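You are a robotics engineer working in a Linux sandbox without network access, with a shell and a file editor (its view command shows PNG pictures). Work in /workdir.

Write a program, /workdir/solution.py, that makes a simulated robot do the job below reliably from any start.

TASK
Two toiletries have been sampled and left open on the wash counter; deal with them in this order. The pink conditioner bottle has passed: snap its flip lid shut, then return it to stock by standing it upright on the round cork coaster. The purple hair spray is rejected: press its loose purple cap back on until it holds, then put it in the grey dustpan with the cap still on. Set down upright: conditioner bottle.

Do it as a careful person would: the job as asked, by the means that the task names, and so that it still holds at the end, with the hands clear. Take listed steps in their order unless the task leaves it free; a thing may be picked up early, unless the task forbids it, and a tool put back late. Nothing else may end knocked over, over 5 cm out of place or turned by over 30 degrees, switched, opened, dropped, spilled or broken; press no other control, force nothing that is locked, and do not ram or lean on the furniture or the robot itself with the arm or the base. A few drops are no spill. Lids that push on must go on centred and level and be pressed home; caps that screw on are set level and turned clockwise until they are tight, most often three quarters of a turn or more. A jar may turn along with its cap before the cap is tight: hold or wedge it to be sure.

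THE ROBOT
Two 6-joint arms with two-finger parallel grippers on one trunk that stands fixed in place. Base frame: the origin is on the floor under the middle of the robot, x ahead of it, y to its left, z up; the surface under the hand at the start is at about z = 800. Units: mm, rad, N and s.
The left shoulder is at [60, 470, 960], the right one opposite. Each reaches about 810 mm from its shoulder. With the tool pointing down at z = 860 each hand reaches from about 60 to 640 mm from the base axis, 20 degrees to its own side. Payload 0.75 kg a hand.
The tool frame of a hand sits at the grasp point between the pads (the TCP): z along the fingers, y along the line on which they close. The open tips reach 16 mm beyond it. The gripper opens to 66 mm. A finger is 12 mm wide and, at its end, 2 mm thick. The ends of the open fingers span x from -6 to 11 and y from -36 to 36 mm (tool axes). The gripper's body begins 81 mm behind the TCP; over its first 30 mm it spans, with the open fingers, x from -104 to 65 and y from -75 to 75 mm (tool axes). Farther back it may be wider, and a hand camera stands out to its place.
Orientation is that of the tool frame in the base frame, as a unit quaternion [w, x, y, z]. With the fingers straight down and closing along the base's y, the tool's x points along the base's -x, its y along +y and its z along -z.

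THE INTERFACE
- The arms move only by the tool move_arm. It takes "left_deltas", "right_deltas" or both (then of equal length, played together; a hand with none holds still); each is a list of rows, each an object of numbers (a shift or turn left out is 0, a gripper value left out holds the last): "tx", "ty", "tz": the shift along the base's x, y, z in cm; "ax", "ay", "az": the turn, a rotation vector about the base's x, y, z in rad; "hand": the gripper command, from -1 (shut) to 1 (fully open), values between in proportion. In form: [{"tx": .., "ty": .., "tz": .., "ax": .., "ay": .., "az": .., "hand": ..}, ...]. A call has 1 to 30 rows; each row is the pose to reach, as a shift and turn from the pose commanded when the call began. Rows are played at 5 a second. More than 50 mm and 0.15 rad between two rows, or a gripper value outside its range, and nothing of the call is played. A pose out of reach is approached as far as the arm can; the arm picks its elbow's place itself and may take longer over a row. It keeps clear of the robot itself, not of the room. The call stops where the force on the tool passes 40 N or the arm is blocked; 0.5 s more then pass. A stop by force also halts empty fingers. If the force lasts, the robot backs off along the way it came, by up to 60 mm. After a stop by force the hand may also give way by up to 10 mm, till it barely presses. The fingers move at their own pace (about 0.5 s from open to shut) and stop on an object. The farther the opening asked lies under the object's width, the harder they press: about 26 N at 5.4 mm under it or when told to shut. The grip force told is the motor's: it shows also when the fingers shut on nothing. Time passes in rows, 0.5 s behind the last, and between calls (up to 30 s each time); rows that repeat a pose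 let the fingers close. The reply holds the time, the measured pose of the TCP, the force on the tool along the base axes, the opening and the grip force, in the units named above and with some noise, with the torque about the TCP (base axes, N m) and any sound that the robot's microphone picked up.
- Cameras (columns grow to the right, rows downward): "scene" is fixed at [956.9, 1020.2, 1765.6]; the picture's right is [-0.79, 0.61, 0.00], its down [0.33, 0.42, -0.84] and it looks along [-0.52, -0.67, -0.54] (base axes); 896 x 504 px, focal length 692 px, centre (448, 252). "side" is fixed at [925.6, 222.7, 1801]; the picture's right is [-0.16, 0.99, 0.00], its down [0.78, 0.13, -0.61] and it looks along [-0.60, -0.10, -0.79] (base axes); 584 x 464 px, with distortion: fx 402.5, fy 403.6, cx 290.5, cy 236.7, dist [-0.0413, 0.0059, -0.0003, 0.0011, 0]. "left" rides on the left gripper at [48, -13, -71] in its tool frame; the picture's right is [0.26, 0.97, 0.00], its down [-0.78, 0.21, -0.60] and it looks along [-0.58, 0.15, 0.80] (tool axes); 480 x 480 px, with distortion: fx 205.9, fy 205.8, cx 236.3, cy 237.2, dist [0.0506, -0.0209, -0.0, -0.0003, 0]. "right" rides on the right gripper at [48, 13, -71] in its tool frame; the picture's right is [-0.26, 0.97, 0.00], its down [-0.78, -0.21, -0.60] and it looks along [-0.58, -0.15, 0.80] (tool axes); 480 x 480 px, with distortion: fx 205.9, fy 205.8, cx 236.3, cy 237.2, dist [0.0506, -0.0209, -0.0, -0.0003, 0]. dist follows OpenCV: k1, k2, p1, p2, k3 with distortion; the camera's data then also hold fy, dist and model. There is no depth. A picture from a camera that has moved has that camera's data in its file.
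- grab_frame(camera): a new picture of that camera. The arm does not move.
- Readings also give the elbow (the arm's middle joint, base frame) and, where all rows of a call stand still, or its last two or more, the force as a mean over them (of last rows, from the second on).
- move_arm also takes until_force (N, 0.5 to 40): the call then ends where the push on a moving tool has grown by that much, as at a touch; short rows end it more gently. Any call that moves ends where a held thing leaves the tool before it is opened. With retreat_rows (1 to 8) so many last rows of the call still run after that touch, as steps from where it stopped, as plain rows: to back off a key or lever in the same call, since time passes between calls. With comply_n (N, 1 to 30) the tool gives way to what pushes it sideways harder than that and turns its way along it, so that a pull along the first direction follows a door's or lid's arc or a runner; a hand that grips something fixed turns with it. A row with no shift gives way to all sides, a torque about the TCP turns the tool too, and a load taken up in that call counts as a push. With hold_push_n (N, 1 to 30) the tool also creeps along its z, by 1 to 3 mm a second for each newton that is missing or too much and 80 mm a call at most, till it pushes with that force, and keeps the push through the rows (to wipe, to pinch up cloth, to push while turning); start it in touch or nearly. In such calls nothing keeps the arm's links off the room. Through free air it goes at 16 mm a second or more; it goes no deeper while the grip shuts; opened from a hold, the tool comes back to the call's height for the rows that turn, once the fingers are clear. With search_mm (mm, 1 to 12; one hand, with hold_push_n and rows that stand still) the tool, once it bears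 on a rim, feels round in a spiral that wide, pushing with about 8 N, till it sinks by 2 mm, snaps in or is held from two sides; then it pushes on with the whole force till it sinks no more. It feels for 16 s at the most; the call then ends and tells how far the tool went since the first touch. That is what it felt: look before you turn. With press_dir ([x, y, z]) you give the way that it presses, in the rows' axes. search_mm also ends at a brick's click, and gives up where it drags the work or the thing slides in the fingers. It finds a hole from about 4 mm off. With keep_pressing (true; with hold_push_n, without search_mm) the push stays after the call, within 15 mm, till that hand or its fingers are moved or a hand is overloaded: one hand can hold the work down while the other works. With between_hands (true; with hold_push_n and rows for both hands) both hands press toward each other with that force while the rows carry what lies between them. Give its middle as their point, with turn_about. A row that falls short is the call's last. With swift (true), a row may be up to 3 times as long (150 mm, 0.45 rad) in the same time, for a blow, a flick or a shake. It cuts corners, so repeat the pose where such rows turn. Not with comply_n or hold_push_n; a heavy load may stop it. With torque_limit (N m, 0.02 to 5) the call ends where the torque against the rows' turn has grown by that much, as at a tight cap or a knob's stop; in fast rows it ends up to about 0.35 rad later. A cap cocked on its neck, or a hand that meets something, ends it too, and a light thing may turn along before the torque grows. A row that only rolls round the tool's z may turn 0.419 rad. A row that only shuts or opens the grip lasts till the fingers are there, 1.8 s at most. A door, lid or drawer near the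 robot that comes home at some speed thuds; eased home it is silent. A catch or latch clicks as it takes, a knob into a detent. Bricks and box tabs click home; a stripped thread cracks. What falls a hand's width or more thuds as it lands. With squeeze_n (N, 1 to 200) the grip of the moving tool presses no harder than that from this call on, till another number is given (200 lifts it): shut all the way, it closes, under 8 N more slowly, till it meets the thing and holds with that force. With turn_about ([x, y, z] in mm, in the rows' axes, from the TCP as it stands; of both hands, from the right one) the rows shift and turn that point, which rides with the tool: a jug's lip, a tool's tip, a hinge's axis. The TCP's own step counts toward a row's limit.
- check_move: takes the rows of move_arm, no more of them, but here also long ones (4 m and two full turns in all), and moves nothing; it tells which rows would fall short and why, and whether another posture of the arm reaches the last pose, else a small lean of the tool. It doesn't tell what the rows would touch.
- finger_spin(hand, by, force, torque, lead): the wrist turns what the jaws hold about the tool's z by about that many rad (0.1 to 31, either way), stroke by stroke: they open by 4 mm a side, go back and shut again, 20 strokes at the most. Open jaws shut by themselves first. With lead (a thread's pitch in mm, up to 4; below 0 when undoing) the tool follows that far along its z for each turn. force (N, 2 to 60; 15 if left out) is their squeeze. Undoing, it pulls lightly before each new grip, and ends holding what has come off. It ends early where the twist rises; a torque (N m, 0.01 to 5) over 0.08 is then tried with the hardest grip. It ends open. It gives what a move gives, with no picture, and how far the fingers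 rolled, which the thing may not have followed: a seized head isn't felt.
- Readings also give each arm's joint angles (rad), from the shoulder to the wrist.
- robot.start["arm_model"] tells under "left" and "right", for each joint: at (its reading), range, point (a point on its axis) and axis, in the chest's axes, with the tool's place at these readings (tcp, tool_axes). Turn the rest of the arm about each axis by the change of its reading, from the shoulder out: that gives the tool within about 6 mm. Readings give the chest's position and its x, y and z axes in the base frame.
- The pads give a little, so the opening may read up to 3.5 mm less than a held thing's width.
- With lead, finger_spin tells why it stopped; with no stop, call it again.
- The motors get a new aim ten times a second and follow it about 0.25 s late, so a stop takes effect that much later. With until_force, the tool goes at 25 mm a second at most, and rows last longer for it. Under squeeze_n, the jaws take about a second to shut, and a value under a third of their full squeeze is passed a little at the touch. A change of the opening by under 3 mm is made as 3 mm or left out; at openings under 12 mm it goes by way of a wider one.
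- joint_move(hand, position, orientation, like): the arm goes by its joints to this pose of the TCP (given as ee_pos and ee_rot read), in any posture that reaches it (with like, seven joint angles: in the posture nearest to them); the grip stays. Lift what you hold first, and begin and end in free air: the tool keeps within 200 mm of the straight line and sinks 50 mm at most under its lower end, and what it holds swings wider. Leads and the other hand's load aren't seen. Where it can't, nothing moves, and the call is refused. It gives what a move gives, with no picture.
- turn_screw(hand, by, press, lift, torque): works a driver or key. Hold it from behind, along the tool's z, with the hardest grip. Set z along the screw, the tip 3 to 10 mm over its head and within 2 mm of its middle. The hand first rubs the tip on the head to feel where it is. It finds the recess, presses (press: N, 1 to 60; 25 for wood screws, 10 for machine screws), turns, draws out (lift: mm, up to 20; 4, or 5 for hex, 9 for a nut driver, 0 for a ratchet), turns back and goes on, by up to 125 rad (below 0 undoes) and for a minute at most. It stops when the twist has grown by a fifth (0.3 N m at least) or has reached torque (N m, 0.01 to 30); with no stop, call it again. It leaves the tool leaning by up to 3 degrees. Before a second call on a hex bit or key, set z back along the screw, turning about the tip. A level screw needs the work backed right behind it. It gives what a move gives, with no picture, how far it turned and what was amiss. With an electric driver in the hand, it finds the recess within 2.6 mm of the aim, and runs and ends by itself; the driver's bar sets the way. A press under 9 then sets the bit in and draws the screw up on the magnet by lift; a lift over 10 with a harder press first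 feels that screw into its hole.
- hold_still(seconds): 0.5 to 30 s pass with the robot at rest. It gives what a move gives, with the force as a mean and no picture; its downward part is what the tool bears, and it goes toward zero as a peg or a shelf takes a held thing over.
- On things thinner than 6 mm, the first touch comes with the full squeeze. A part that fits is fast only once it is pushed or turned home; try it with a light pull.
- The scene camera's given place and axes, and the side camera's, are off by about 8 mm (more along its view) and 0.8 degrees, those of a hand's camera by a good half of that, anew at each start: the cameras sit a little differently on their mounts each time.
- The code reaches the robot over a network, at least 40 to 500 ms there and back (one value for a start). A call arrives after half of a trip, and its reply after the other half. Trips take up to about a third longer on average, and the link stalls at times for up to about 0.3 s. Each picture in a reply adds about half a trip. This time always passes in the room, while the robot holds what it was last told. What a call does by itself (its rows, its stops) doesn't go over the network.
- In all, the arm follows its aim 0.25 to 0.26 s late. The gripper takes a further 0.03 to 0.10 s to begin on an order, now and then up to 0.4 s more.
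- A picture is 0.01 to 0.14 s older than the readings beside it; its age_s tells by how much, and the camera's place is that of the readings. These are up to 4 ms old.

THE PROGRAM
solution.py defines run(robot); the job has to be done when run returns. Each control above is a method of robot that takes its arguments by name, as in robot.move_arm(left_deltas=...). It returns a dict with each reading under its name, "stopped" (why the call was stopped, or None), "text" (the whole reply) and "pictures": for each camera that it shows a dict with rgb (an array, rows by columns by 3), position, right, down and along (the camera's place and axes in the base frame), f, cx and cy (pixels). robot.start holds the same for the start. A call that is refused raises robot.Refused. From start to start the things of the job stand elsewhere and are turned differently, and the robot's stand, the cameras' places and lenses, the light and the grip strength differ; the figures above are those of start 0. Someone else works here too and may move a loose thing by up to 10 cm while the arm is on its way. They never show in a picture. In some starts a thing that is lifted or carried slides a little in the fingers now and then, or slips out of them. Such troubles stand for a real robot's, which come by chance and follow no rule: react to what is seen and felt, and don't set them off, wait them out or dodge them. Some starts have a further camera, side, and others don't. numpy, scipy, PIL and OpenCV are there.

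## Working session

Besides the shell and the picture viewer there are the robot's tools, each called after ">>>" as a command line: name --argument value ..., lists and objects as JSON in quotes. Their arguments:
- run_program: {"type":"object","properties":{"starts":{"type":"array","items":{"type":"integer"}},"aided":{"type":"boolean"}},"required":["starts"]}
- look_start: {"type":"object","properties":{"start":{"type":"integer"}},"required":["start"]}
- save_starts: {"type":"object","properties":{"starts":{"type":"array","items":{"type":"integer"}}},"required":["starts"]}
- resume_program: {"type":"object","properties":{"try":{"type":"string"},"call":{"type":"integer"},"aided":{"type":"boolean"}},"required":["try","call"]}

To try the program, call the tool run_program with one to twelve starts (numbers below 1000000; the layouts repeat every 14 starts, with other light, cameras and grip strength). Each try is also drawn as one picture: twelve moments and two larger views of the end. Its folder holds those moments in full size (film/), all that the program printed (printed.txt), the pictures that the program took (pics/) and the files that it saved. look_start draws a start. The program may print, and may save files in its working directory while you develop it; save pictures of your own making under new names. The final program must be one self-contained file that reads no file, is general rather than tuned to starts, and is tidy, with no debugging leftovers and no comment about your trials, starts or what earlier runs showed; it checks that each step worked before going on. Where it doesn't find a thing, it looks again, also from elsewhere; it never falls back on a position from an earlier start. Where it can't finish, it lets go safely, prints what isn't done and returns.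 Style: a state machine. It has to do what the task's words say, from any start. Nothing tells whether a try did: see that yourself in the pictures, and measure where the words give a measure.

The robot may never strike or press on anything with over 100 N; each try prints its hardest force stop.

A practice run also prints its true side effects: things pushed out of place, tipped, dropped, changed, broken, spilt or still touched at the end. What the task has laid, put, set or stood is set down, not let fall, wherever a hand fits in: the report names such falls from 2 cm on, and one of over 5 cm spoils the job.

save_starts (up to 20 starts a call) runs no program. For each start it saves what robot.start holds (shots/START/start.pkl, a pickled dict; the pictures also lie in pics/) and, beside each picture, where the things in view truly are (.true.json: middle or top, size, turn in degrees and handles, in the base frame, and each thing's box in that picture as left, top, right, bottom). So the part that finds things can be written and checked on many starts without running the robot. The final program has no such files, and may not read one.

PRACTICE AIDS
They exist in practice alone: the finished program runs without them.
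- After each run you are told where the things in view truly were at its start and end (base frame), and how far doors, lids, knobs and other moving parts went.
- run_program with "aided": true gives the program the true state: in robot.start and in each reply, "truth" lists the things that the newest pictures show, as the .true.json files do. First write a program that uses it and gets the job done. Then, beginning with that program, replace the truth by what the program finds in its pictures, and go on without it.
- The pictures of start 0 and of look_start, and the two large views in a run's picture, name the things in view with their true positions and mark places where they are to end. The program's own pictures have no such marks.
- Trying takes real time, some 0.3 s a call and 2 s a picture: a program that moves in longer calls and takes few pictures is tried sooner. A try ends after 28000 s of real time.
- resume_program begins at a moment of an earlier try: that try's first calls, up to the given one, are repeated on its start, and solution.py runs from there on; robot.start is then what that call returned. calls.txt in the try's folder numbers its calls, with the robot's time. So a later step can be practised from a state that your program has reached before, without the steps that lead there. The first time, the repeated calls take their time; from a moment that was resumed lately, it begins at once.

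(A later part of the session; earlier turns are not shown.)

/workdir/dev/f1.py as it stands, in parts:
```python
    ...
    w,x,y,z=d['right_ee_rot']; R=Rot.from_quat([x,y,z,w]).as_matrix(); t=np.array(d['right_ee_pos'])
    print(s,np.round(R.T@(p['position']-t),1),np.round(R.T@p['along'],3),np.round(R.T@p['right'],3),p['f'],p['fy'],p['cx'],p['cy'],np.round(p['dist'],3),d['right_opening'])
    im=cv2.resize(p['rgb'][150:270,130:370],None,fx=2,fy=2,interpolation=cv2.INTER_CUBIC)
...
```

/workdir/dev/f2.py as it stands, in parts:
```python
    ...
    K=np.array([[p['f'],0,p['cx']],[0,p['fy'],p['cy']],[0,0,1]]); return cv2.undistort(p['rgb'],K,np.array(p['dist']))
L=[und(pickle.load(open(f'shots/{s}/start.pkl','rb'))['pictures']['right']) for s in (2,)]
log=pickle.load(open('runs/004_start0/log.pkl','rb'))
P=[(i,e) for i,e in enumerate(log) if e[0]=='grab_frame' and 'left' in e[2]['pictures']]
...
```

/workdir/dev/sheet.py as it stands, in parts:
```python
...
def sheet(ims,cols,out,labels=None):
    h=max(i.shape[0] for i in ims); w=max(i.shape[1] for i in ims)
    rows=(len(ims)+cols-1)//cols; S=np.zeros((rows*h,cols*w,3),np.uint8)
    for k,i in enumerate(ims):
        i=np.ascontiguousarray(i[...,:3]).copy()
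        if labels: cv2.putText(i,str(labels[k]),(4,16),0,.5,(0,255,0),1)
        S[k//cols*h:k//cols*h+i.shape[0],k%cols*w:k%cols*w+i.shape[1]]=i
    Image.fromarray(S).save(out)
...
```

View /workdir/dev/s.png

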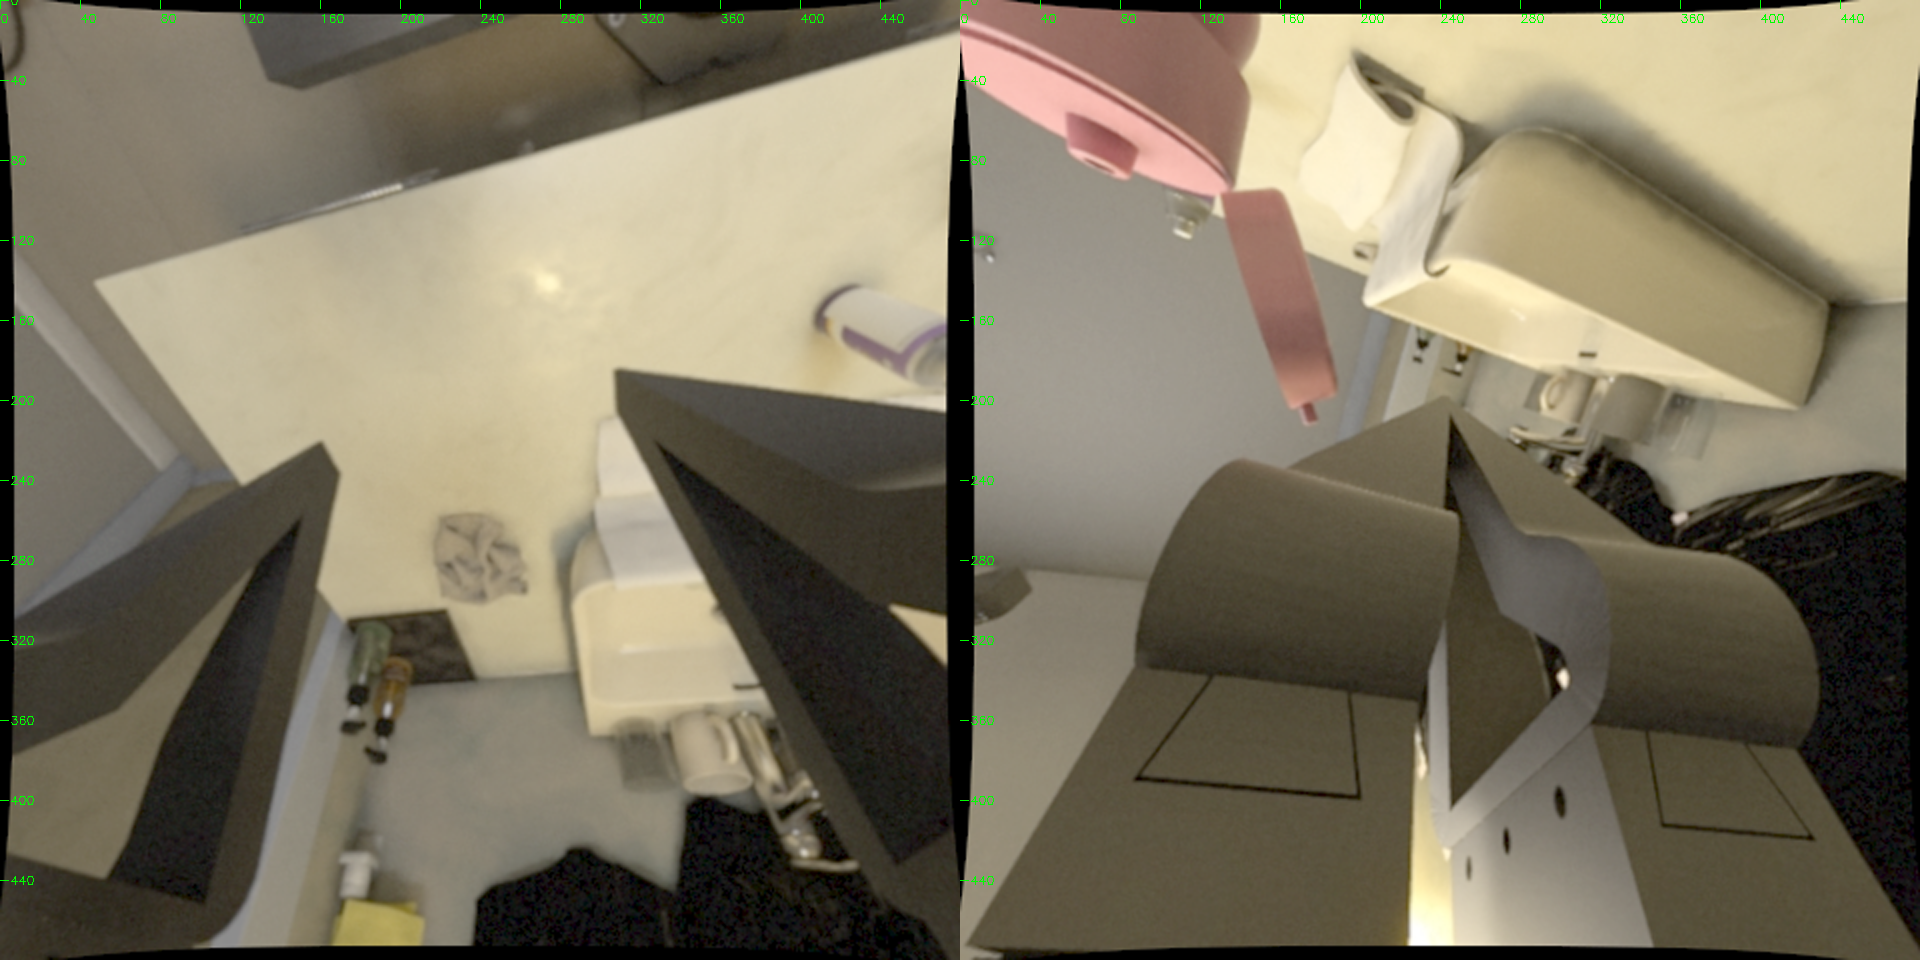

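```bash
cd /workdir; cat > dev/vis.py <<'E'
import cv2
import numpy as np
from scipy.spatial.transform import Rotation

UP = np.array([0.0, 0.0, 1.0])
def unit(v): return np.asarray(v, float) / np.linalg.norm(v)
def turn(v): return cv2.Rodrigues(np.asarray(v, float))[0]
def rotvec(R): return Rotation.from_matrix(R).as_rotvec()
def heading(a): return np.array([np.cos(a), np.sin(a), 0.0])

class View:
    def __init__(self, pic, shift=np.zeros(3)):
        self.focal = np.array([pic['f'], pic.get('fy', pic['f'])])
        self.centre = np.array([pic['cx'], pic['cy']])
        self.axes = np.array([pic['right'], pic['down'], pic['along']], float)
        self.origin = np.array(pic['position'], float) + shift @ self.axes
        rgb = np.asarray(pic['rgb'])[..., :3].astype(np.float32)
        self.free = np.ones(rgb.shape[:2], np.float32)
        if 'dist' in pic:
            K = np.array([[self.focal[0], 0, self.centre[0]], [0, self.focal[1], self.centre[1]], [0, 0, 1]])
            rgb, self.free = (cv2.undistort(a, K, np.array(pic['dist'], float)) for a in (rgb, self.free))
        self.free = (self.free > 0.99).astype(np.float32)
        self.rgb = cv2.GaussianBlur(rgb, (0, 0), 0.7)

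    def project(self, points):
        c = (points - self.origin) @ self.axes.T
        return c[..., :2] / np.maximum(c[..., 2:], 8.0) * self.focal + self.centre

def lookup(image, px):
    flat = px.reshape(len(px), -1, 2).astype(np.float32)
    out = cv2.remap(image, flat, None, cv2.INTER_LINEAR)
    return out.reshape(px.shape[:-1] + image.shape[2:])

class Outline:
    def __init__(self, view, points, parts, usable=None, count=220):
        px = view.project(points).astype(np.float32)
        hulls = [part[cv2.convexHull(px[part], returnPoints=False)[:, 0]] for part in parts]
        a = np.concatenate(hulls); b = np.concatenate([np.roll(h, -1) for h in hulls])
        d = px[b] - px[a]; length = np.linalg.norm(d, axis=1) + 1e-9
        normal = np.c_[d[:, 1], -d[:, 0]] / length[:, None]
        ends = np.cumsum(np.minimum(length, 600))
        s = np.arange(0.5, ends[-1], 2.5)
        k = np.searchsorted(ends, s); t = (ends[k] - s) / np.minimum(length, 600)[k]
        at = px[b[k]] - t[:, None] * d[k]
        probe = at + 0.7 * normal[k]
        outside = probe @ normal.T - (px[a] * normal).sum(1)
        first = np.cumsum([0] + [len(h) for h in hulls[:-1]])
        keep = (np.maximum.reduceat(outside, first, axis=1) > 0).all(1)
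        if usable is not None: keep &= usable(points[a[k]] * t[:, None] + points[b[k]] * (1 - t[:, None]))
        self.total = keep.sum()
        keep &= lookup(view.free, at + 3 * normal[k]) * lookup(view.free, at - 3 * normal[k]) > 0.99
        self.share = keep.sum() / max(self.total, 1)
        keep = np.flatnonzero(keep); keep = keep[::1 + len(keep) // count]
        self.view, self.hulls = view, [px[h] for h in hulls]
        self.a, self.b, self.t = a[k][keep], b[k][keep], t[keep, None]
        self.at, self.normal = at[keep], normal[k][keep]

    def offsets(self, points):
        px = self.view.project(points[self.a]) * self.t + self.view.project(points[self.b]) * (1 - self.t)
        return ((px - self.at) * self.normal).sum(1)

    def edges(self, reach, cue=None):
        s = np.arange(-reach - 3, reach + 4)
        px = self.at[:, None] + s[:, None] * self.normal[:, None]
        side = 1.5 * self.normal[:, None, ::-1] * [1, -1]
        rgb = sum(lookup(self.view.rgb, px + k * side) for k in (-1, 0, 1)) / 3
        step = np.linalg.norm(rgb[:, 2:] - rgb[:, :-2], axis=2)
        left, mid, right = step[:, 1:-3], step[:, 2:-2], step[:, 3:-1]
        contrast = mid / (rgb[:, 3:-3].mean(2) + 25)
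        strength = contrast ** 2 / (contrast ** 2 + 0.12 ** 2) * ((mid > left) & (mid >= right))
        free = lookup(self.view.free, px); strength *= free[:, :-6] * free[:, 6:]
        if cue is not None:
            c = lookup(cue, px); strength *= np.clip(0.1 + 1.5 * (c[:, :-6] - c[:, 6:]), 0.1, 1)
        where = s[3:-3] + np.clip(0.5 * (left - right) / np.minimum(left - 2 * mid + right, -1e-6), -0.5, 0.5)
        return where, strength

def match(where, strength, offsets, sigma):
    miss = where - offsets[:, None]
    w = strength * np.exp(-0.5 * (miss / sigma) ** 2)
    total = w.sum(1)
    return (w * miss).sum(1) / (total + 1e-9), total / (total + 0.15)

def fit(view, shape, parts, guess, spread, reach, cue=None, usable=None):
    guess, spread = np.array(guess, float), np.array(spread, float)
    x = guess.copy(); free = np.flatnonzero(spread)
    for sigmas in ((reach / 3, reach / 4, reach / 6), (reach / 6, 3, 2.5), (2, 1.5, 1.2), (1.2, 1, 1)):
        line = Outline(view, shape(x), parts, usable)
        if len(line.at) < 12: return x, 0, line
        where, strength = line.edges(int(3 * sigmas[0] + 3), cue)
        J = np.column_stack([line.offsets(shape(x + np.eye(len(x))[k] * spread * 0.01)) * 100 for k in free])
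        z = (x - guess)[free] / spread[free]; dz = np.zeros(len(free))
        for sigma in np.repeat(sigmas, 3):
            miss, w = match(where, strength, J @ dz, max(sigma, 1))
            w = w / max(sigma, 1) ** 2 * 0.3
            dz += np.linalg.solve((J.T * w) @ J + np.eye(len(free)), (J.T * w) @ miss - z - dz)
        x[free] += dz * spread[free]
    return x, match(where, strength, J @ dz, 1.0)[1].mean(), line
E
cat > dev/data.py <<'E'
import pickle,glob,json,numpy as np,cv2,sys
from scipy.spatial.transform import Rotation as Rot
np.set_printoptions(precision=2,suppress=True,linewidth=170)
def tcp(r,side):
    w,x,y,z=r[side+'_ee_rot']; return np.array(r[side+'_ee_pos'],float),Rot.from_quat([x,y,z,w]).as_matrix(),r[side+'_opening']
def shot(s): return pickle.load(open(f'/workdir/shots/{s}/start.pkl','rb'))
def logged(run,cam):
    log=pickle.load(open(f'/workdir/runs/{run}/log.pkl','rb')); out=[]; T={}
    for i,e in enumerate(log):
        for t in e[2].get('truth') or []: T[t['name']+('_top' if 'top' in t else '')]=t
        if cam in (e[2].get('pictures') or {}): out.append((i,e[2]['pictures'][cam],e[3],dict(T)))
    return out
def show(view,lines,k=2,box=None,gamma=.7,col=(0,255,0)):
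    im=np.uint8(255*(np.clip(view.rgb,0,255)/255.)**gamma)
    x0,y0,x1,y1=box or (0,0,im.shape[1],im.shape[0])
    im=cv2.warpAffine(im,np.array([[k,0,(.5-x0)*k-.5],[0,k,(.5-y0)*k-.5]]),(int((x1-x0)*k),int((y1-y0)*k)),flags=cv2.INTER_CUBIC)
    for L in lines:
        for p in L.at: cv2.circle(im,tuple(int(v) for v in ((p-[x0,y0]+.5)*k-.5)*16),14,col,-1,cv2.LINE_AA,4)
    return im
E
cat > dev/f3.py <<'E'
import sys; sys.path.insert(0,'dev')
from vis import *; from data import *; from sheet import sheet
from scipy.optimize import least_squares
def fingers(g,op):
    x0,x1,t0,bx0,bx1,bt,zt,zb,gap=g
    one=np.array([[x,y+op/2+gap,z] for z,xs,ys in((zt,(x0,x1),(0,t0)),(zb,(bx0,bx1),(0,bt))) for x in xs for y in ys])
    return np.r_[one,one*[1,-1,1]]
parts=[np.arange(8),np.arange(8,16)]
g=np.array([-6,6,2,-20,20,16,16,-25,0.])
V=[]
for s in range(20):
    d=shot(s)
    for side in('right','left'):
        p,R,op=tcp(d,side); v=View(d['pictures'][side]); v.origin=(v.origin-p)@R; v.axes=v.axes@R
        v.cue=np.clip(1-v.rgb.mean(2)/100,0,1); V.append((s,side,v,op))
us=lambda P:P[:,2]>-18
def shape(g,op,x): return (fingers(g,op)-[48,0,-71])@turn(x[3:6]).T+[48,0,-71]+x[:3]
X={}
for it in range(6):
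    D=[]
    for s,side,v,op in V:
        best=None
        starts=[X[s,side]] if it>1 else [np.r_[a,b,0,0,0,0] for a in(-6,0,6) for b in(-6,0,6)]
        for x0 in starts:
            x,q,L=fit(v,lambda x:shape(g,op,x),parts,x0,[4,4,4,0,0,0],24 if it<2 else 12,v.cue,us)
            if best is None or q>best[1]: best=x,q,L
        x,q,L=best; X[s,side]=x
        L=Outline(v,shape(g,op,x),parts,us); sg=[6,4,3,2,1.5,1][it]
        m,w=match(*L.edges(18,v.cue),np.zeros(len(L.at)),sg)
        if side=='right' or q>.6: D.append((s,side,op,L,m,w,q))
    def res(u):
        gg=g.copy(); gg[[0,1,2,3,4,5]]=u[:6]; out=[(gg[:3]-[-6,6,2])*[5,5,1]]
        for k,(s,side,op,L,m,w,q) in enumerate(D):
            x=u[6+6*k:12+6*k]; out+=[(L.offsets(shape(gg,op,x))-m)*np.sqrt(w),x/[4,4,4,.006,.006,.006]]
        return np.concatenate(out)
    r=least_squares(res,np.r_[g[:6],np.concatenate([X[d[0],d[1]] for d in D])],x_scale='jac',max_nfev=4)
    g[:6]=r.x[:6]; U=r.x[6:].reshape(-1,6)
    for k,d in enumerate(D): X[d[0],d[1]]=U[k]
    print(it,g,len(D),np.std(r.fun),'mean',U.mean(0)*[1,1,1,57,57,57],'sd',U.std(0)*[1,1,1,57,57,57],np.mean([d[6] for d in D]))
for k,d in enumerate(D): print(d[0],d[1],U[k]*[1,1,1,57,57,57],d[6])
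sheet([show(v,[Outline(v,shape(g,op,X[s,side]),parts,us)],1,(0,140,480,420)) for s,side,v,op in V[:16]],4,'dev/s.png')
E
time python3 dev/f3.py
```

```text
0 [ -5.04   5.3    0.6  -11.88  16.21   8.04  16.   -25.     0.  ] 20 0.9015451389719004 mean [ 5.16  1.39 -5.19  0.74 -0.07 -0.25] sd [3.23 2.32 3.49 0.29 0.48 0.31] 0.4353139587820337
1 [ -4.99   5.25   0.03 -11.76  16.56   8.31  16.   -25.     0.  ] 25 0.5250128762282021 mean [ 4.1   0.74 -0.06  0.56  0.03 -0.15] sd [3.57 2.91 4.61 0.73 0.41 0.21] 0.737573659915552
2 [ -5.35   5.63  -2.46 -12.11  16.17   8.5   16.   -25.     0.  ] 25 0.45678519380403876 mean [ 4.44  0.63 -0.03  0.55  0.04 -0.21] sd [3.66 2.86 4.6  0.72 0.31 0.26] 0.804874802320938
3 [ -4.75   5.1   -1.58 -14.11  15.18  11.91  16.   -25.     0.  ] 24 0.41451900172713285 mean [ 5.88  0.52 -3.79  0.37  0.03 -0.06] sd [3.76 3.03 4.44 0.42 0.24 0.2 ] 0.765562147621783
4 [ -4.52   4.95  -1.79 -14.55  14.77  12.79  16.   -25.     0.  ] 28 0.3587314201822974 mean [ 6.    0.47 -4.29  0.24  0.04 -0.04] sd [3.67 2.93 4.46 0.45 0.23 0.21] 0.8091982933797295
5 [ -4.52   4.94  -1.78 -14.53  14.73  12.88  16.   -25.     0.  ] 28 0.35122453120015296 mean [ 5.99  0.47 -4.25  0.24  0.04 -0.04] sd [3.67 2.93 4.46 0.45 0.24 0.21] 0.8170622114739
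0 right [ 3.84 -0.31 -1.28  0.7  -0.13 -0.17] 0.8594896425950481
1 right [ 4.17  0.35 -5.2   0.59 -0.23 -0.16] 0.8599185680573613
1 left [ 4.03 -0.62 -6.2  -0.32 -0.09 -0.26] 0.6466592005175208
2 right [ 5.98  1.52 -9.83  0.54 -0.13 -0.02] 0.843245218635714
2 left [ 5.88 -2.28 -0.54 -0.5   0.06 -0.23] 0.8024207112175162
3 right [ 1.44  4.5  -0.69  0.11 -0.25  0.33] 0.8546130874949713
4 right [13.42  1.05 -7.62  0.37  0.5  -0.04] 0.8612781713497412
5 right [ 8.55  1.75 -6.51  0.01  0.44  0.57] 0.8585113436781633
6 right [ 8.77  7.76 -9.74  0.09 -0.22  0.3 ] 0.8616541082623219
6 left [-0.28 -2.01  1.58 -0.39 -0.46 -0.01] 0.8206198922444441
7 right [ 9.23 -1.51 -8.4   0.63  0.31 -0.07] 0.8452746576940519
8 right [ 9.33  3.58 -9.97  0.17 -0.02 -0.06] 0.8520454233141409
9 right [ 4.04  2.04 -1.85  0.64 -0.04 -0.11] 0.8617732434027263
10 right [ 1.16  0.48 -2.75  0.9  -0.25 -0.13] 0.8633600455308039
10 left [ 9.01 -2.6   0.86 -0.58  0.12  0.13] 0.6688799208731234
11 right [ 5.62  3.31 -1.03  0.27  0.19  0.22] 0.8483080221679548
12 right [10.17  0.1  -7.97  0.44  0.32  0.  ] 0.8563422749181437
13 right [ 8.78  3.31 -7.26  0.28  0.1  -0.13] 0.8303443338899484
14 right [-1.83  0.81  2.11  0.31 -0.32  0.11] 0.856497597779739
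14 left [ 5.25 -4.01  2.81 -0.25  0.36 -0.11] 0.7391281040853205
15 right [ 9.23  2.68 -6.77  0.41  0.19 -0.07] 0.8590927441997115
15 left [ 12.02  -6.63 -12.95  -0.11   0.23  -0.38] 0.7411584518369843
16 right [ 6.29  0.14 -4.23  0.78  0.28 -0.29] 0.835742191024071
16 left [  5.65   3.03 -11.25  -0.15   0.12  -0.38] 0.6942892756634673
17 right [ 7.82 -1.42 -4.97  0.78  0.12 -0.07] 0.8602690753665443
17 left [ 0.84 -0.05 -1.25 -0.59  0.03  0.16] 0.679301422528146
18 right [ 2.38  2.26  1.71  0.64 -0.09 -0.29] 0.8604748958742495
19 right [ 6.92 -4.15  0.27  0.91  0.12  0.01] 0.8570502970672705
real	0m18.081s
user	0m21.042s
sys	0m0.670s
```

View /workdir/dev/s.png

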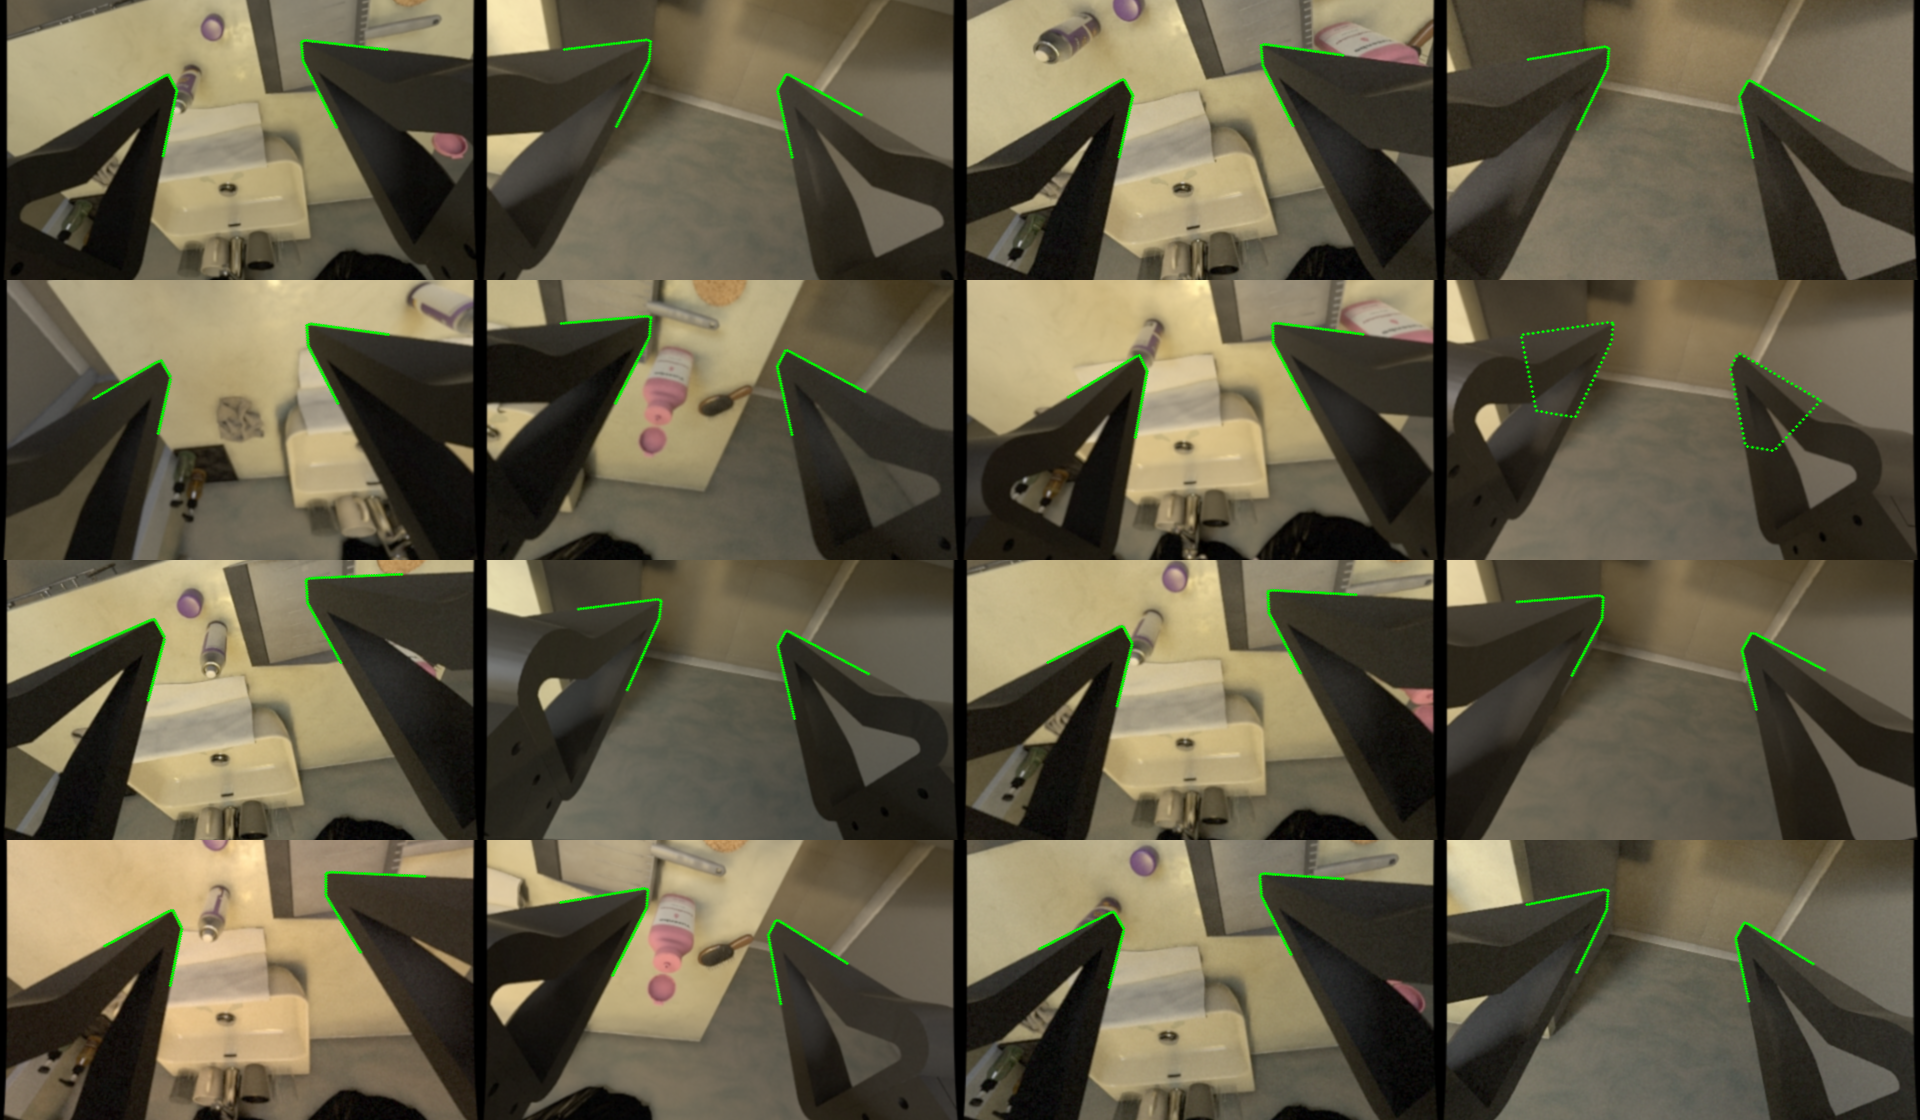

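>>> save_starts --starts '[20,21,22,23,24,25,26,27,28,29,30,31,32,33,34,35,36,37,38,39]'

```text
shots/20: start.pkl, pics/000_scene.true.json, pics/000_right.true.json, pics/000_left.true.json, pics/000_side.true.json
shots/21: start.pkl, pics/000_scene.true.json, pics/000_right.true.json, pics/000_left.true.json, pics/000_side.true.json
shots/22: start.pkl, pics/000_scene.true.json, pics/000_right.true.json, pics/000_left.true.json, pics/000_side.true.json
shots/23: start.pkl, pics/000_scene.true.json, pics/000_right.true.json, pics/000_left.true.json, pics/000_side.true.json
shots/24: start.pkl, pics/000_scene.true.json, pics/000_right.true.json, pics/000_left.true.json, pics/000_side.true.json
shots/25: start.pkl, pics/000_scene.true.json, pics/000_right.true.json, pics/000_left.true.json, pics/000_side.true.json
shots/26: start.pkl, pics/000_scene.true.json, pics/000_right.true.json, pics/000_left.true.json, pics/000_side.true.json
shots/27: start.pkl, pics/000_scene.true.json, pics/000_right.true.json, pics/000_left.true.json, pics/000_side.true.json
shots/28: start.pkl, pics/000_scene.true.json, pics/000_right.true.json, pics/000_left.true.json, pics/000_side.true.json
shots/29: start.pkl, pics/000_scene.true.json, pics/000_right.true.json, pics/000_left.true.json, pics/000_side.true.json
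shots/30: start.pkl, pics/000_scene.true.json, pics/000_right.true.json, pics/000_left.true.json, pics/000_side.true.json
shots/31: start.pkl, pics/000_scene.true.json, pics/000_right.true.json, pics/000_left.true.json, pics/000_side.true.json
shots/32: start.pkl, pics/000_scene.true.json, pics/000_right.true.json, pics/000_left.true.json, pics/000_side.true.json
shots/33: start.pkl, pics/000_scene.true.json, pics/000_right.true.json, pics/000_left.true.json, pics/000_side.true.json
shots/34: start.pkl, pics/000_scene.true.json, pics/000_right.true.json, pics/000_left.true.json, pics/000_side.true.json
shots/35: start.pkl, pics/000_scene.true.json, pics/000_right.true.json, pics/000_left.true.json, pics/000_side.true.json
shots/36: start.pkl, pics/000_scene.true.json, pics/000_right.true.json, pics/000_left.true.json, pics/000_side.true.json
shots/37: start.pkl, pics/000_scene.true.json, pics/000_right.true.json, pics/000_left.true.json, pics/000_side.true.json
shots/38: start.pkl, pics/000_scene.true.json, pics/000_right.true.json, pics/000_left.true.json, pics/000_side.true.json
shots/39: start.pkl, pics/000_scene.true.json, pics/000_right.true.json, pics/000_left.true.json, pics/000_side.true.json
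```

>>> save_starts --starts '[40,41,42,43,44,45,46,47,48,49,50,51,52,53,54,55,56,57,58,59]'

```text
shots/40: start.pkl, pics/000_scene.true.json, pics/000_right.true.json, pics/000_left.true.json, pics/000_side.true.json
shots/41: start.pkl, pics/000_scene.true.json, pics/000_right.true.json, pics/000_left.true.json, pics/000_side.true.json
shots/42: start.pkl, pics/000_scene.true.json, pics/000_right.true.json, pics/000_left.true.json, pics/000_side.true.json
shots/43: start.pkl, pics/000_scene.true.json, pics/000_right.true.json, pics/000_left.true.json, pics/000_side.true.json
shots/44: start.pkl, pics/000_scene.true.json, pics/000_right.true.json, pics/000_left.true.json, pics/000_side.true.json
shots/45: start.pkl, pics/000_scene.true.json, pics/000_right.true.json, pics/000_left.true.json, pics/000_side.true.json
shots/46: start.pkl, pics/000_scene.true.json, pics/000_right.true.json, pics/000_left.true.json, pics/000_side.true.json
shots/47: start.pkl, pics/000_scene.true.json, pics/000_right.true.json, pics/000_left.true.json, pics/000_side.true.json
shots/48: start.pkl, pics/000_scene.true.json, pics/000_right.true.json, pics/000_left.true.json, pics/000_side.true.json
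shots/49: start.pkl, pics/000_scene.true.json, pics/000_right.true.json, pics/000_left.true.json, pics/000_side.true.json
shots/50: start.pkl, pics/000_scene.true.json, pics/000_right.true.json, pics/000_left.true.json, pics/000_side.true.json
shots/51: start.pkl, pics/000_scene.true.json, pics/000_right.true.json, pics/000_left.true.json, pics/000_side.true.json
shots/52: start.pkl, pics/000_scene.true.json, pics/000_right.true.json, pics/000_left.true.json, pics/000_side.true.json
shots/53: start.pkl, pics/000_scene.true.json, pics/000_right.true.json, pics/000_left.true.json, pics/000_side.true.json
shots/54: start.pkl, pics/000_scene.true.json, pics/000_right.true.json, pics/000_left.true.json, pics/000_side.true.json
shots/55: start.pkl, pics/000_scene.true.json, pics/000_right.true.json, pics/000_left.true.json, pics/000_side.true.json
shots/56: start.pkl, pics/000_scene.true.json, pics/000_right.true.json, pics/000_left.true.json, pics/000_side.true.json
shots/57: start.pkl, pics/000_scene.true.json, pics/000_right.true.json, pics/000_left.true.json, pics/000_side.true.json
shots/58: start.pkl, pics/000_scene.true.json, pics/000_right.true.json, pics/000_left.true.json, pics/000_side.true.json
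shots/59: start.pkl, pics/000_scene.true.json, pics/000_right.true.json, pics/000_left.true.json, pics/000_side.true.json
```

```bash
cd /workdir; cat > dev/f4.py <<'E'
import sys; sys.path.insert(0,'dev')
from vis import *; from data import *; from sheet import sheet
from scipy.optimize import least_squares
def fingers(g,op):
    x0,x1,t0,bx0,bx1,bt,zt,gap,bgap=g
    one=np.array([[x,y+op/2,z] for z,xs,ys in((zt,(x0,x1),(gap,gap+t0)),(-25,(bx0,bx1),(bgap,bt))) for x in xs for y in ys])
    return np.r_[one,one*[1,-1,1]]
parts=[np.arange(8),np.arange(8,16)]
g=np.array([-5,5,1,-14.5,14.7,13,16,0.,0])
V=[]
def add(key,pic,r,side):
    p,R,op=tcp(r,side); v=View(pic); v.origin=(v.origin-p)@R; v.axes=v.axes@R
    v.cue=np.clip(1-v.rgb.mean(2)/100,0,1); V.append((key,v,op))
for s in range(60):
    d=shot(s)
    for side in('right','left'): add((s,side),d['pictures'][side],d,side)
n0=len(V)
for run in('004_start0','006_start0'):
    for i,pic,r,T in logged(run,'left')[1:10]: add((0,'left'),pic,r,'left')
us=lambda P:(P[:,2]>-15)
def shape(g,op,x): return (fingers(g,op)-[48,0,-71])@turn(x[3:6]).T+[48,0,-71]+x[:3]
X={}
for it in range(7):
    D=[]
    for n,(key,v,op) in enumerate(V):
        if n<n0:
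            best=None
            starts=[X[key]] if it>0 else [np.r_[a+5,b,-4,0,0,0] for a in(-6,0,6) for b in(-6,0,6)]
            for x0 in starts:
                x,q,L=fit(v,lambda x:shape(g,op,x),parts,x0,[4,4,4,0,0,0],24 if it<1 else 9,v.cue,us)
                if best is None or q>best[1]: best=x,q,L
            x,q,L=best; X[key]=x
        else: q=1
        L=Outline(v,shape(g,op,X[key]),parts,us); sg=[6,4,3,2,1.5,1,1][it]
        m,w=match(*L.edges(18,v.cue),np.zeros(len(L.at)),sg)
        if q>.6: D.append((key,op,L,m,w,q))
    keys=sorted({d[0] for d in D}); K={k:i for i,k in enumerate(keys)}
    u=np.r_[g,np.concatenate([X[k] for k in keys])]
    for _ in range(2):
        H=np.zeros((len(u),)*2); b=np.zeros(len(u)); ss=[]
        for key,op,L,m,w,q in D:
            idx=np.r_[0:9,9+6*K[key]:15+6*K[key]]; f=lambda y:L.offsets(shape(y[:9],op,y[9:])); y=u[idx]; f0=f(y)
            J=np.column_stack([(f(y+1e-3*e)-f0)/1e-3 for e in np.eye(15)])
            H[np.ix_(idx,idx)]+=.3*(J.T*w)@J; b[idx]+=.3*(J.T*w)@(m-f0); ss.append(np.sqrt(np.mean(w*(m-f0)**2)))
        sd=np.r_[[3,3,.5,9,9,9,9,9,9],np.tile([4,3,4,.005,.005,.005],len(keys))]; mu=np.r_[-6,6,2,-14,14,13,16,0,0,np.zeros(6*len(keys))]
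        H+=np.diag(sd**-2.); b+=(mu-u)/sd**2
        u+=np.linalg.solve(H,b)
    g=u[:9]; U=u[9:].reshape(-1,6)
    for k in keys: X[k]=U[K[k]]
    print(it,g,len(D),np.mean(ss),'mean',U.mean(0)*[1,1,1,57,57,57],'sd',U.std(0)*[1,1,1,57,57,57],np.mean([d[5] for d in D]))
for sd in('left','right'): print(sd,np.mean([X[k] for k in keys if k[1]==sd],0)*[1,1,1,57,57,57],X[0,sd]*[1,1,1,57,57,57])
sheet([show(v,[Outline(v,shape(g,op,X[key]),parts,us)],2,(120,160,360,320),.5) for key,v,op in V[n0:n0+16]],4,'dev/s.png')
E
time python3 dev/f4.py
```

```text
0 [ -0.64   8.82   1.23 -12.98  17.4   16.58  14.93  -0.84   2.11] 95 0.7471609822775271 mean [ 0.2  -0.23 -0.25  0.07  0.   -0.11] sd [3.64 2.57 4.15 0.14 0.13 0.18] 0.7948968529956235
1 [ -0.37   8.99   1.48 -13.79  17.24  17.2   14.13  -1.15   2.46] 106 0.4851637575065521 mean [ 0.18 -0.27 -0.1   0.03  0.   -0.08] sd [3.72 2.46 3.93 0.13 0.15 0.19] 0.8346712196163507
2 [ -0.34   9.05   1.65 -13.98  17.19  17.1   13.87  -1.22   2.51] 109 0.38871721168798645 mean [ 0.17 -0.24 -0.05  0.02  0.   -0.06] sd [3.7  2.44 4.04 0.13 0.15 0.19] 0.8310295651408095
3 [ -0.21   9.19   1.83 -13.78  17.21  16.83  13.55  -1.31   2.39] 109 0.2951533327573521 mean [ 0.18 -0.22 -0.02  0.02  0.   -0.04] sd [3.69 2.43 4.02 0.12 0.13 0.19] 0.8322096254317486
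4 [ -0.06   9.33   1.88 -13.55  17.24  16.62  13.26  -1.41   2.26] 109 0.24754688032026556 mean [ 0.19 -0.2  -0.    0.02  0.   -0.04] sd [3.68 2.42 4.01 0.13 0.09 0.19] 0.8327691150394664
5 [ -0.01   9.38   1.93 -13.53  17.17  16.93  13.28  -1.4    2.27] 108 0.20439460181463237 mean [ 0.19 -0.2  -0.    0.02  0.   -0.03] sd [3.67 2.43 4.02 0.13 0.07 0.19] 0.835054874955021
6 [ -0.04   9.34   1.95 -13.59  17.14  16.85  13.25  -1.41   2.27] 109 0.20747615665268115 mean [ 0.19 -0.2  -0.01  0.02  0.   -0.03] sd [3.68 2.42 4.   0.13 0.06 0.19] 0.8324535079354486
left [-0.28 -0.29  0.71 -0.01  0.01  0.03] [-1.59  0.37  3.98 -0.45 -0.11  0.39]
right [ 0.44 -0.15 -0.39  0.03 -0.   -0.06] [-1.17 -1.51  2.35  0.15 -0.04 -0.22]
real	0m12.590s
user	0m12.251s
sys	0m1.272s
```

View /workdir/dev/s.png

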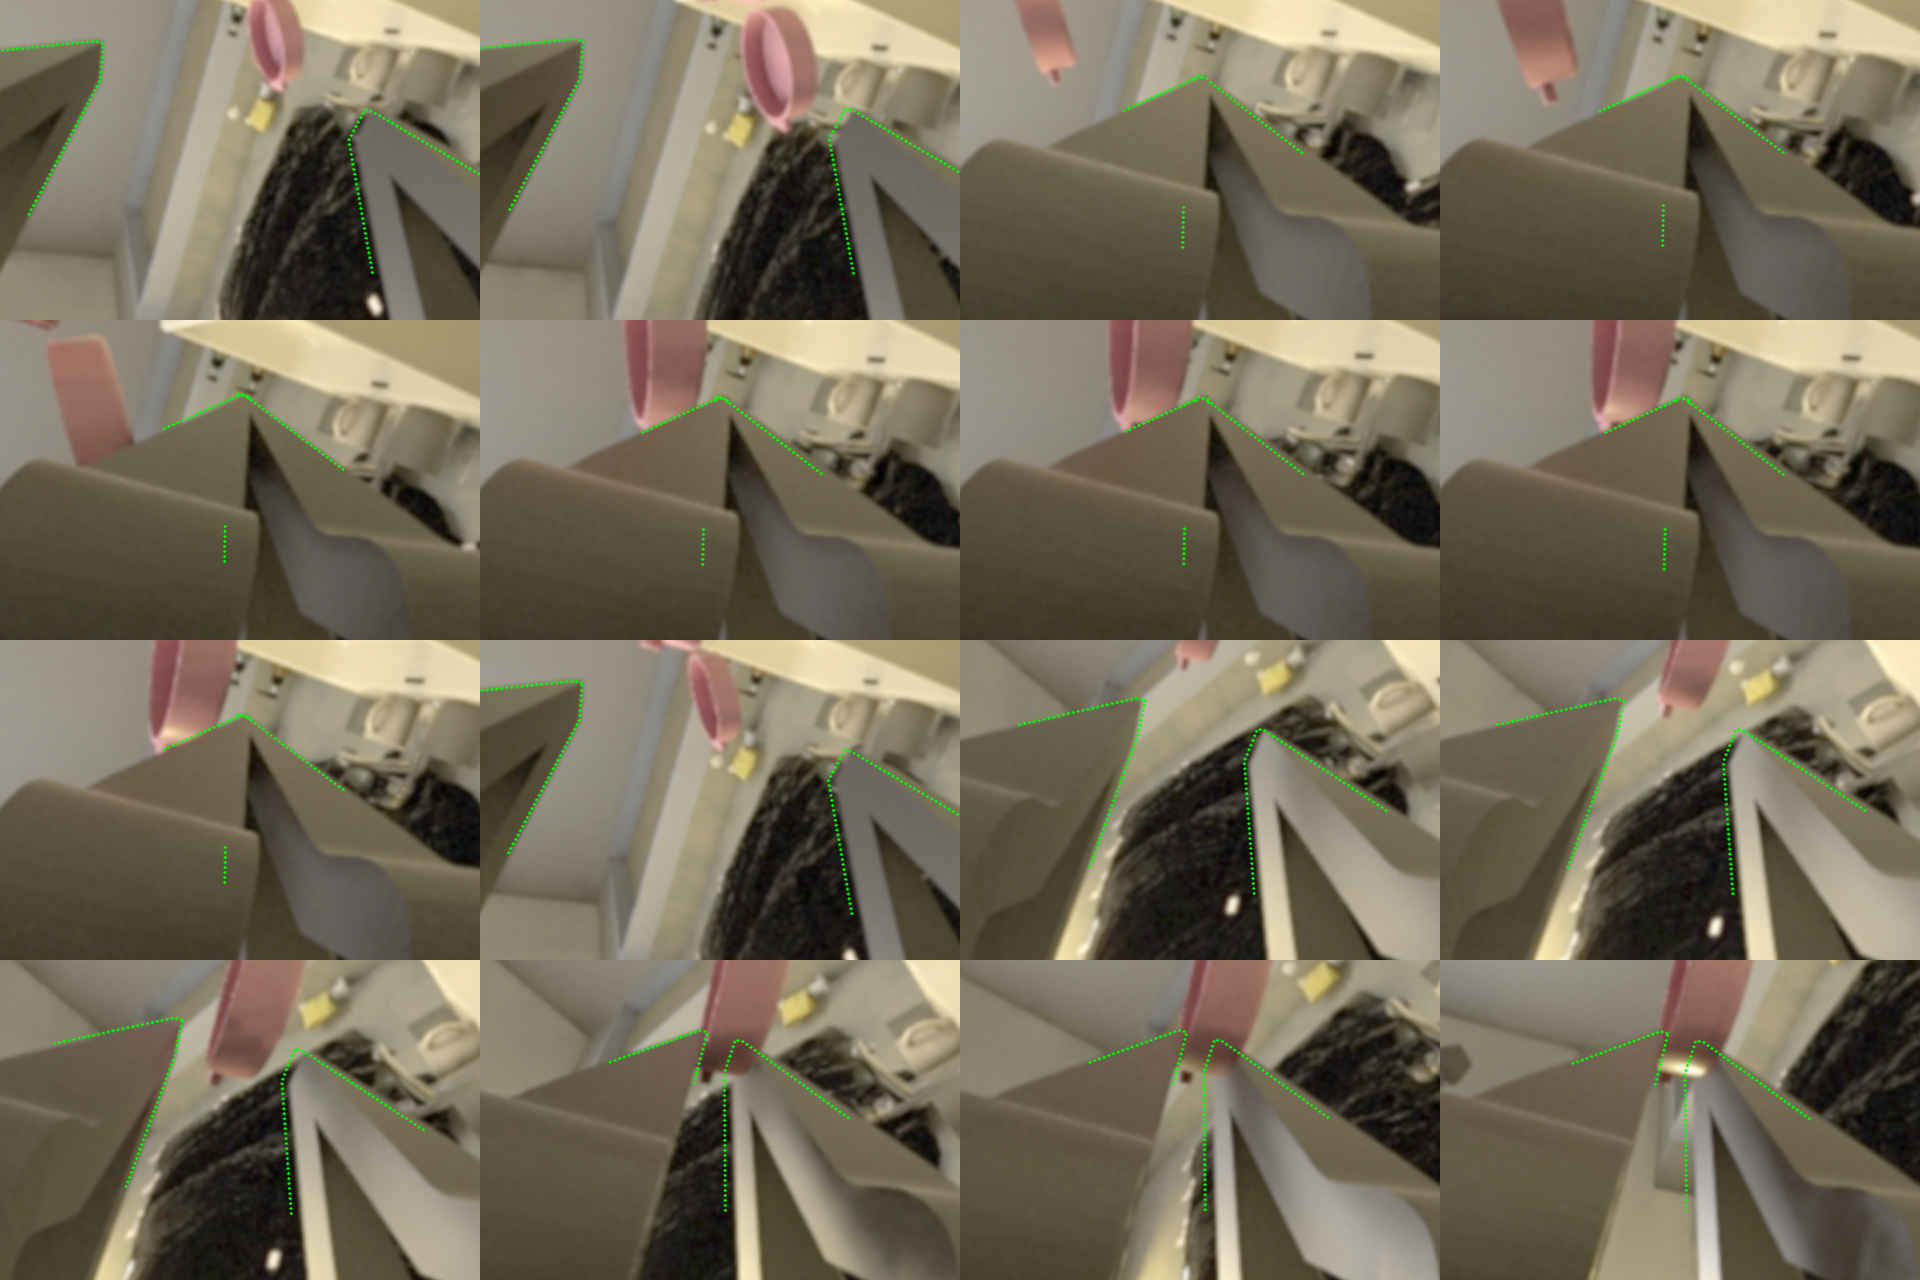

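```bash
cd /workdir; sed -i 's/    for i,pic,r,T in logged(run,.left.)\[1:10\]: add((0,.left.),pic,r,.left.)/    for i,pic,r,T in logged(run,"left")[1:10]:\n        if r["left_opening"]>5 or i<10: add((0,"left"),pic,r,"left"); V[-1][1].cue=None/' dev/f4.py; sed -i 's/g=np.array(\[-5,5,1,-14.5,14.7,13,16,0.,0\])/g=np.array([-2,8,1.5,-14,17,16,13,0.5,2.5])/; s/np.r_\[a+5,b,-4,0,0,0\]/np.r_[a,b,0,0,0,0]/; s/range(7)/range(10)/; s/\[6,4,3,2,1.5,1,1\]/[5,4,3,3,2,2,1.5,1.5,1,1]/' dev/f4.py; time python3 dev/f4.py
```

```text
0 [ -1.57   8.13   1.47 -14.98  16.98  19.14  16.49  -0.05   3.19] 88 0.5212513619451458 mean [ 0.15 -0.39 -0.28  0.06  0.   -0.07] sd [3.67 2.66 3.83 0.15 0.12 0.17] 0.8091082075435613
1 [ -1.62   8.02   1.57 -15.64  16.56  19.42  16.14  -0.3    3.45] 103 0.4152778313533853 mean [ 0.12 -0.39 -0.09  0.03  0.   -0.06] sd [3.86 2.53 4.06 0.15 0.15 0.19] 0.8183296589959481
2 [ -1.54   8.09   1.81 -15.85  16.58  19.31  16.06  -0.37   3.53] 104 0.3352367272130863 mean [ 0.13 -0.36 -0.06  0.02  0.   -0.05] sd [3.84 2.53 4.17 0.14 0.14 0.19] 0.8202350911380949
3 [ -1.5    8.13   1.82 -15.74  16.61  19.1   15.87  -0.38   3.5 ] 103 0.3292437199358489 mean [ 0.13 -0.39 -0.02  0.02  0.   -0.05] sd [3.85 2.52 4.06 0.14 0.14 0.2 ] 0.822987821345852
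4 [ -1.53   8.14   1.94 -15.9   16.59  19.04  15.9   -0.35   3.58] 103 0.27264890621854987 mean [ 0.13 -0.39 -0.01  0.02  0.   -0.03] sd [3.85 2.52 4.06 0.13 0.13 0.19] 0.8229461758081164
5 [ -1.54   8.12   2.02 -16.06  16.59  19.02  15.93  -0.35   3.65] 103 0.2676657297405054 mean [ 0.13 -0.39 -0.02  0.02  0.   -0.03] sd [3.85 2.53 4.07 0.13 0.13 0.19] 0.823674569413958
6 [ -1.57   8.11   2.05 -16.27  16.55  19.08  15.98  -0.32   3.76] 103 0.2507299433841633 mean [ 0.13 -0.4  -0.    0.02  0.   -0.03] sd [3.85 2.53 4.07 0.13 0.11 0.19] 0.823528262149239
7 [ -1.76   7.95   2.07 -16.67  16.49  19.27  16.35  -0.2    3.94] 104 0.24976577025870644 mean [ 0.12 -0.47 -0.01  0.02  0.   -0.03] sd [3.85 2.58 4.09 0.13 0.1  0.2 ] 0.8214152592172124
8 [ -1.91   7.84   2.03 -16.89  16.38  19.57  16.61  -0.09   4.04] 104 0.22169861890546946 mean [ 0.11 -0.48  0.01  0.02  0.   -0.03] sd [3.87 2.59 4.09 0.13 0.08 0.2 ] 0.8218297916133486
9 [ -2.19   7.63   2.02 -17.59  16.27  19.97  17.13   0.11   4.41] 104 0.22377566573009794 mean [ 0.1  -0.51  0.    0.02  0.   -0.03] sd [3.89 2.62 4.12 0.13 0.07 0.2 ] 0.8218681191257924
left [-0.28  0.02  0.44 -0.    0.01  0.04] [-1.29  1.65  3.32 -0.32 -0.18  0.56]
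right [ 0.31 -0.8  -0.24  0.03 -0.   -0.07] [-1.38 -2.19  2.66  0.15 -0.04 -0.24]
real	0m14.157s
user	0m14.161s
sys	0m0.871s
```

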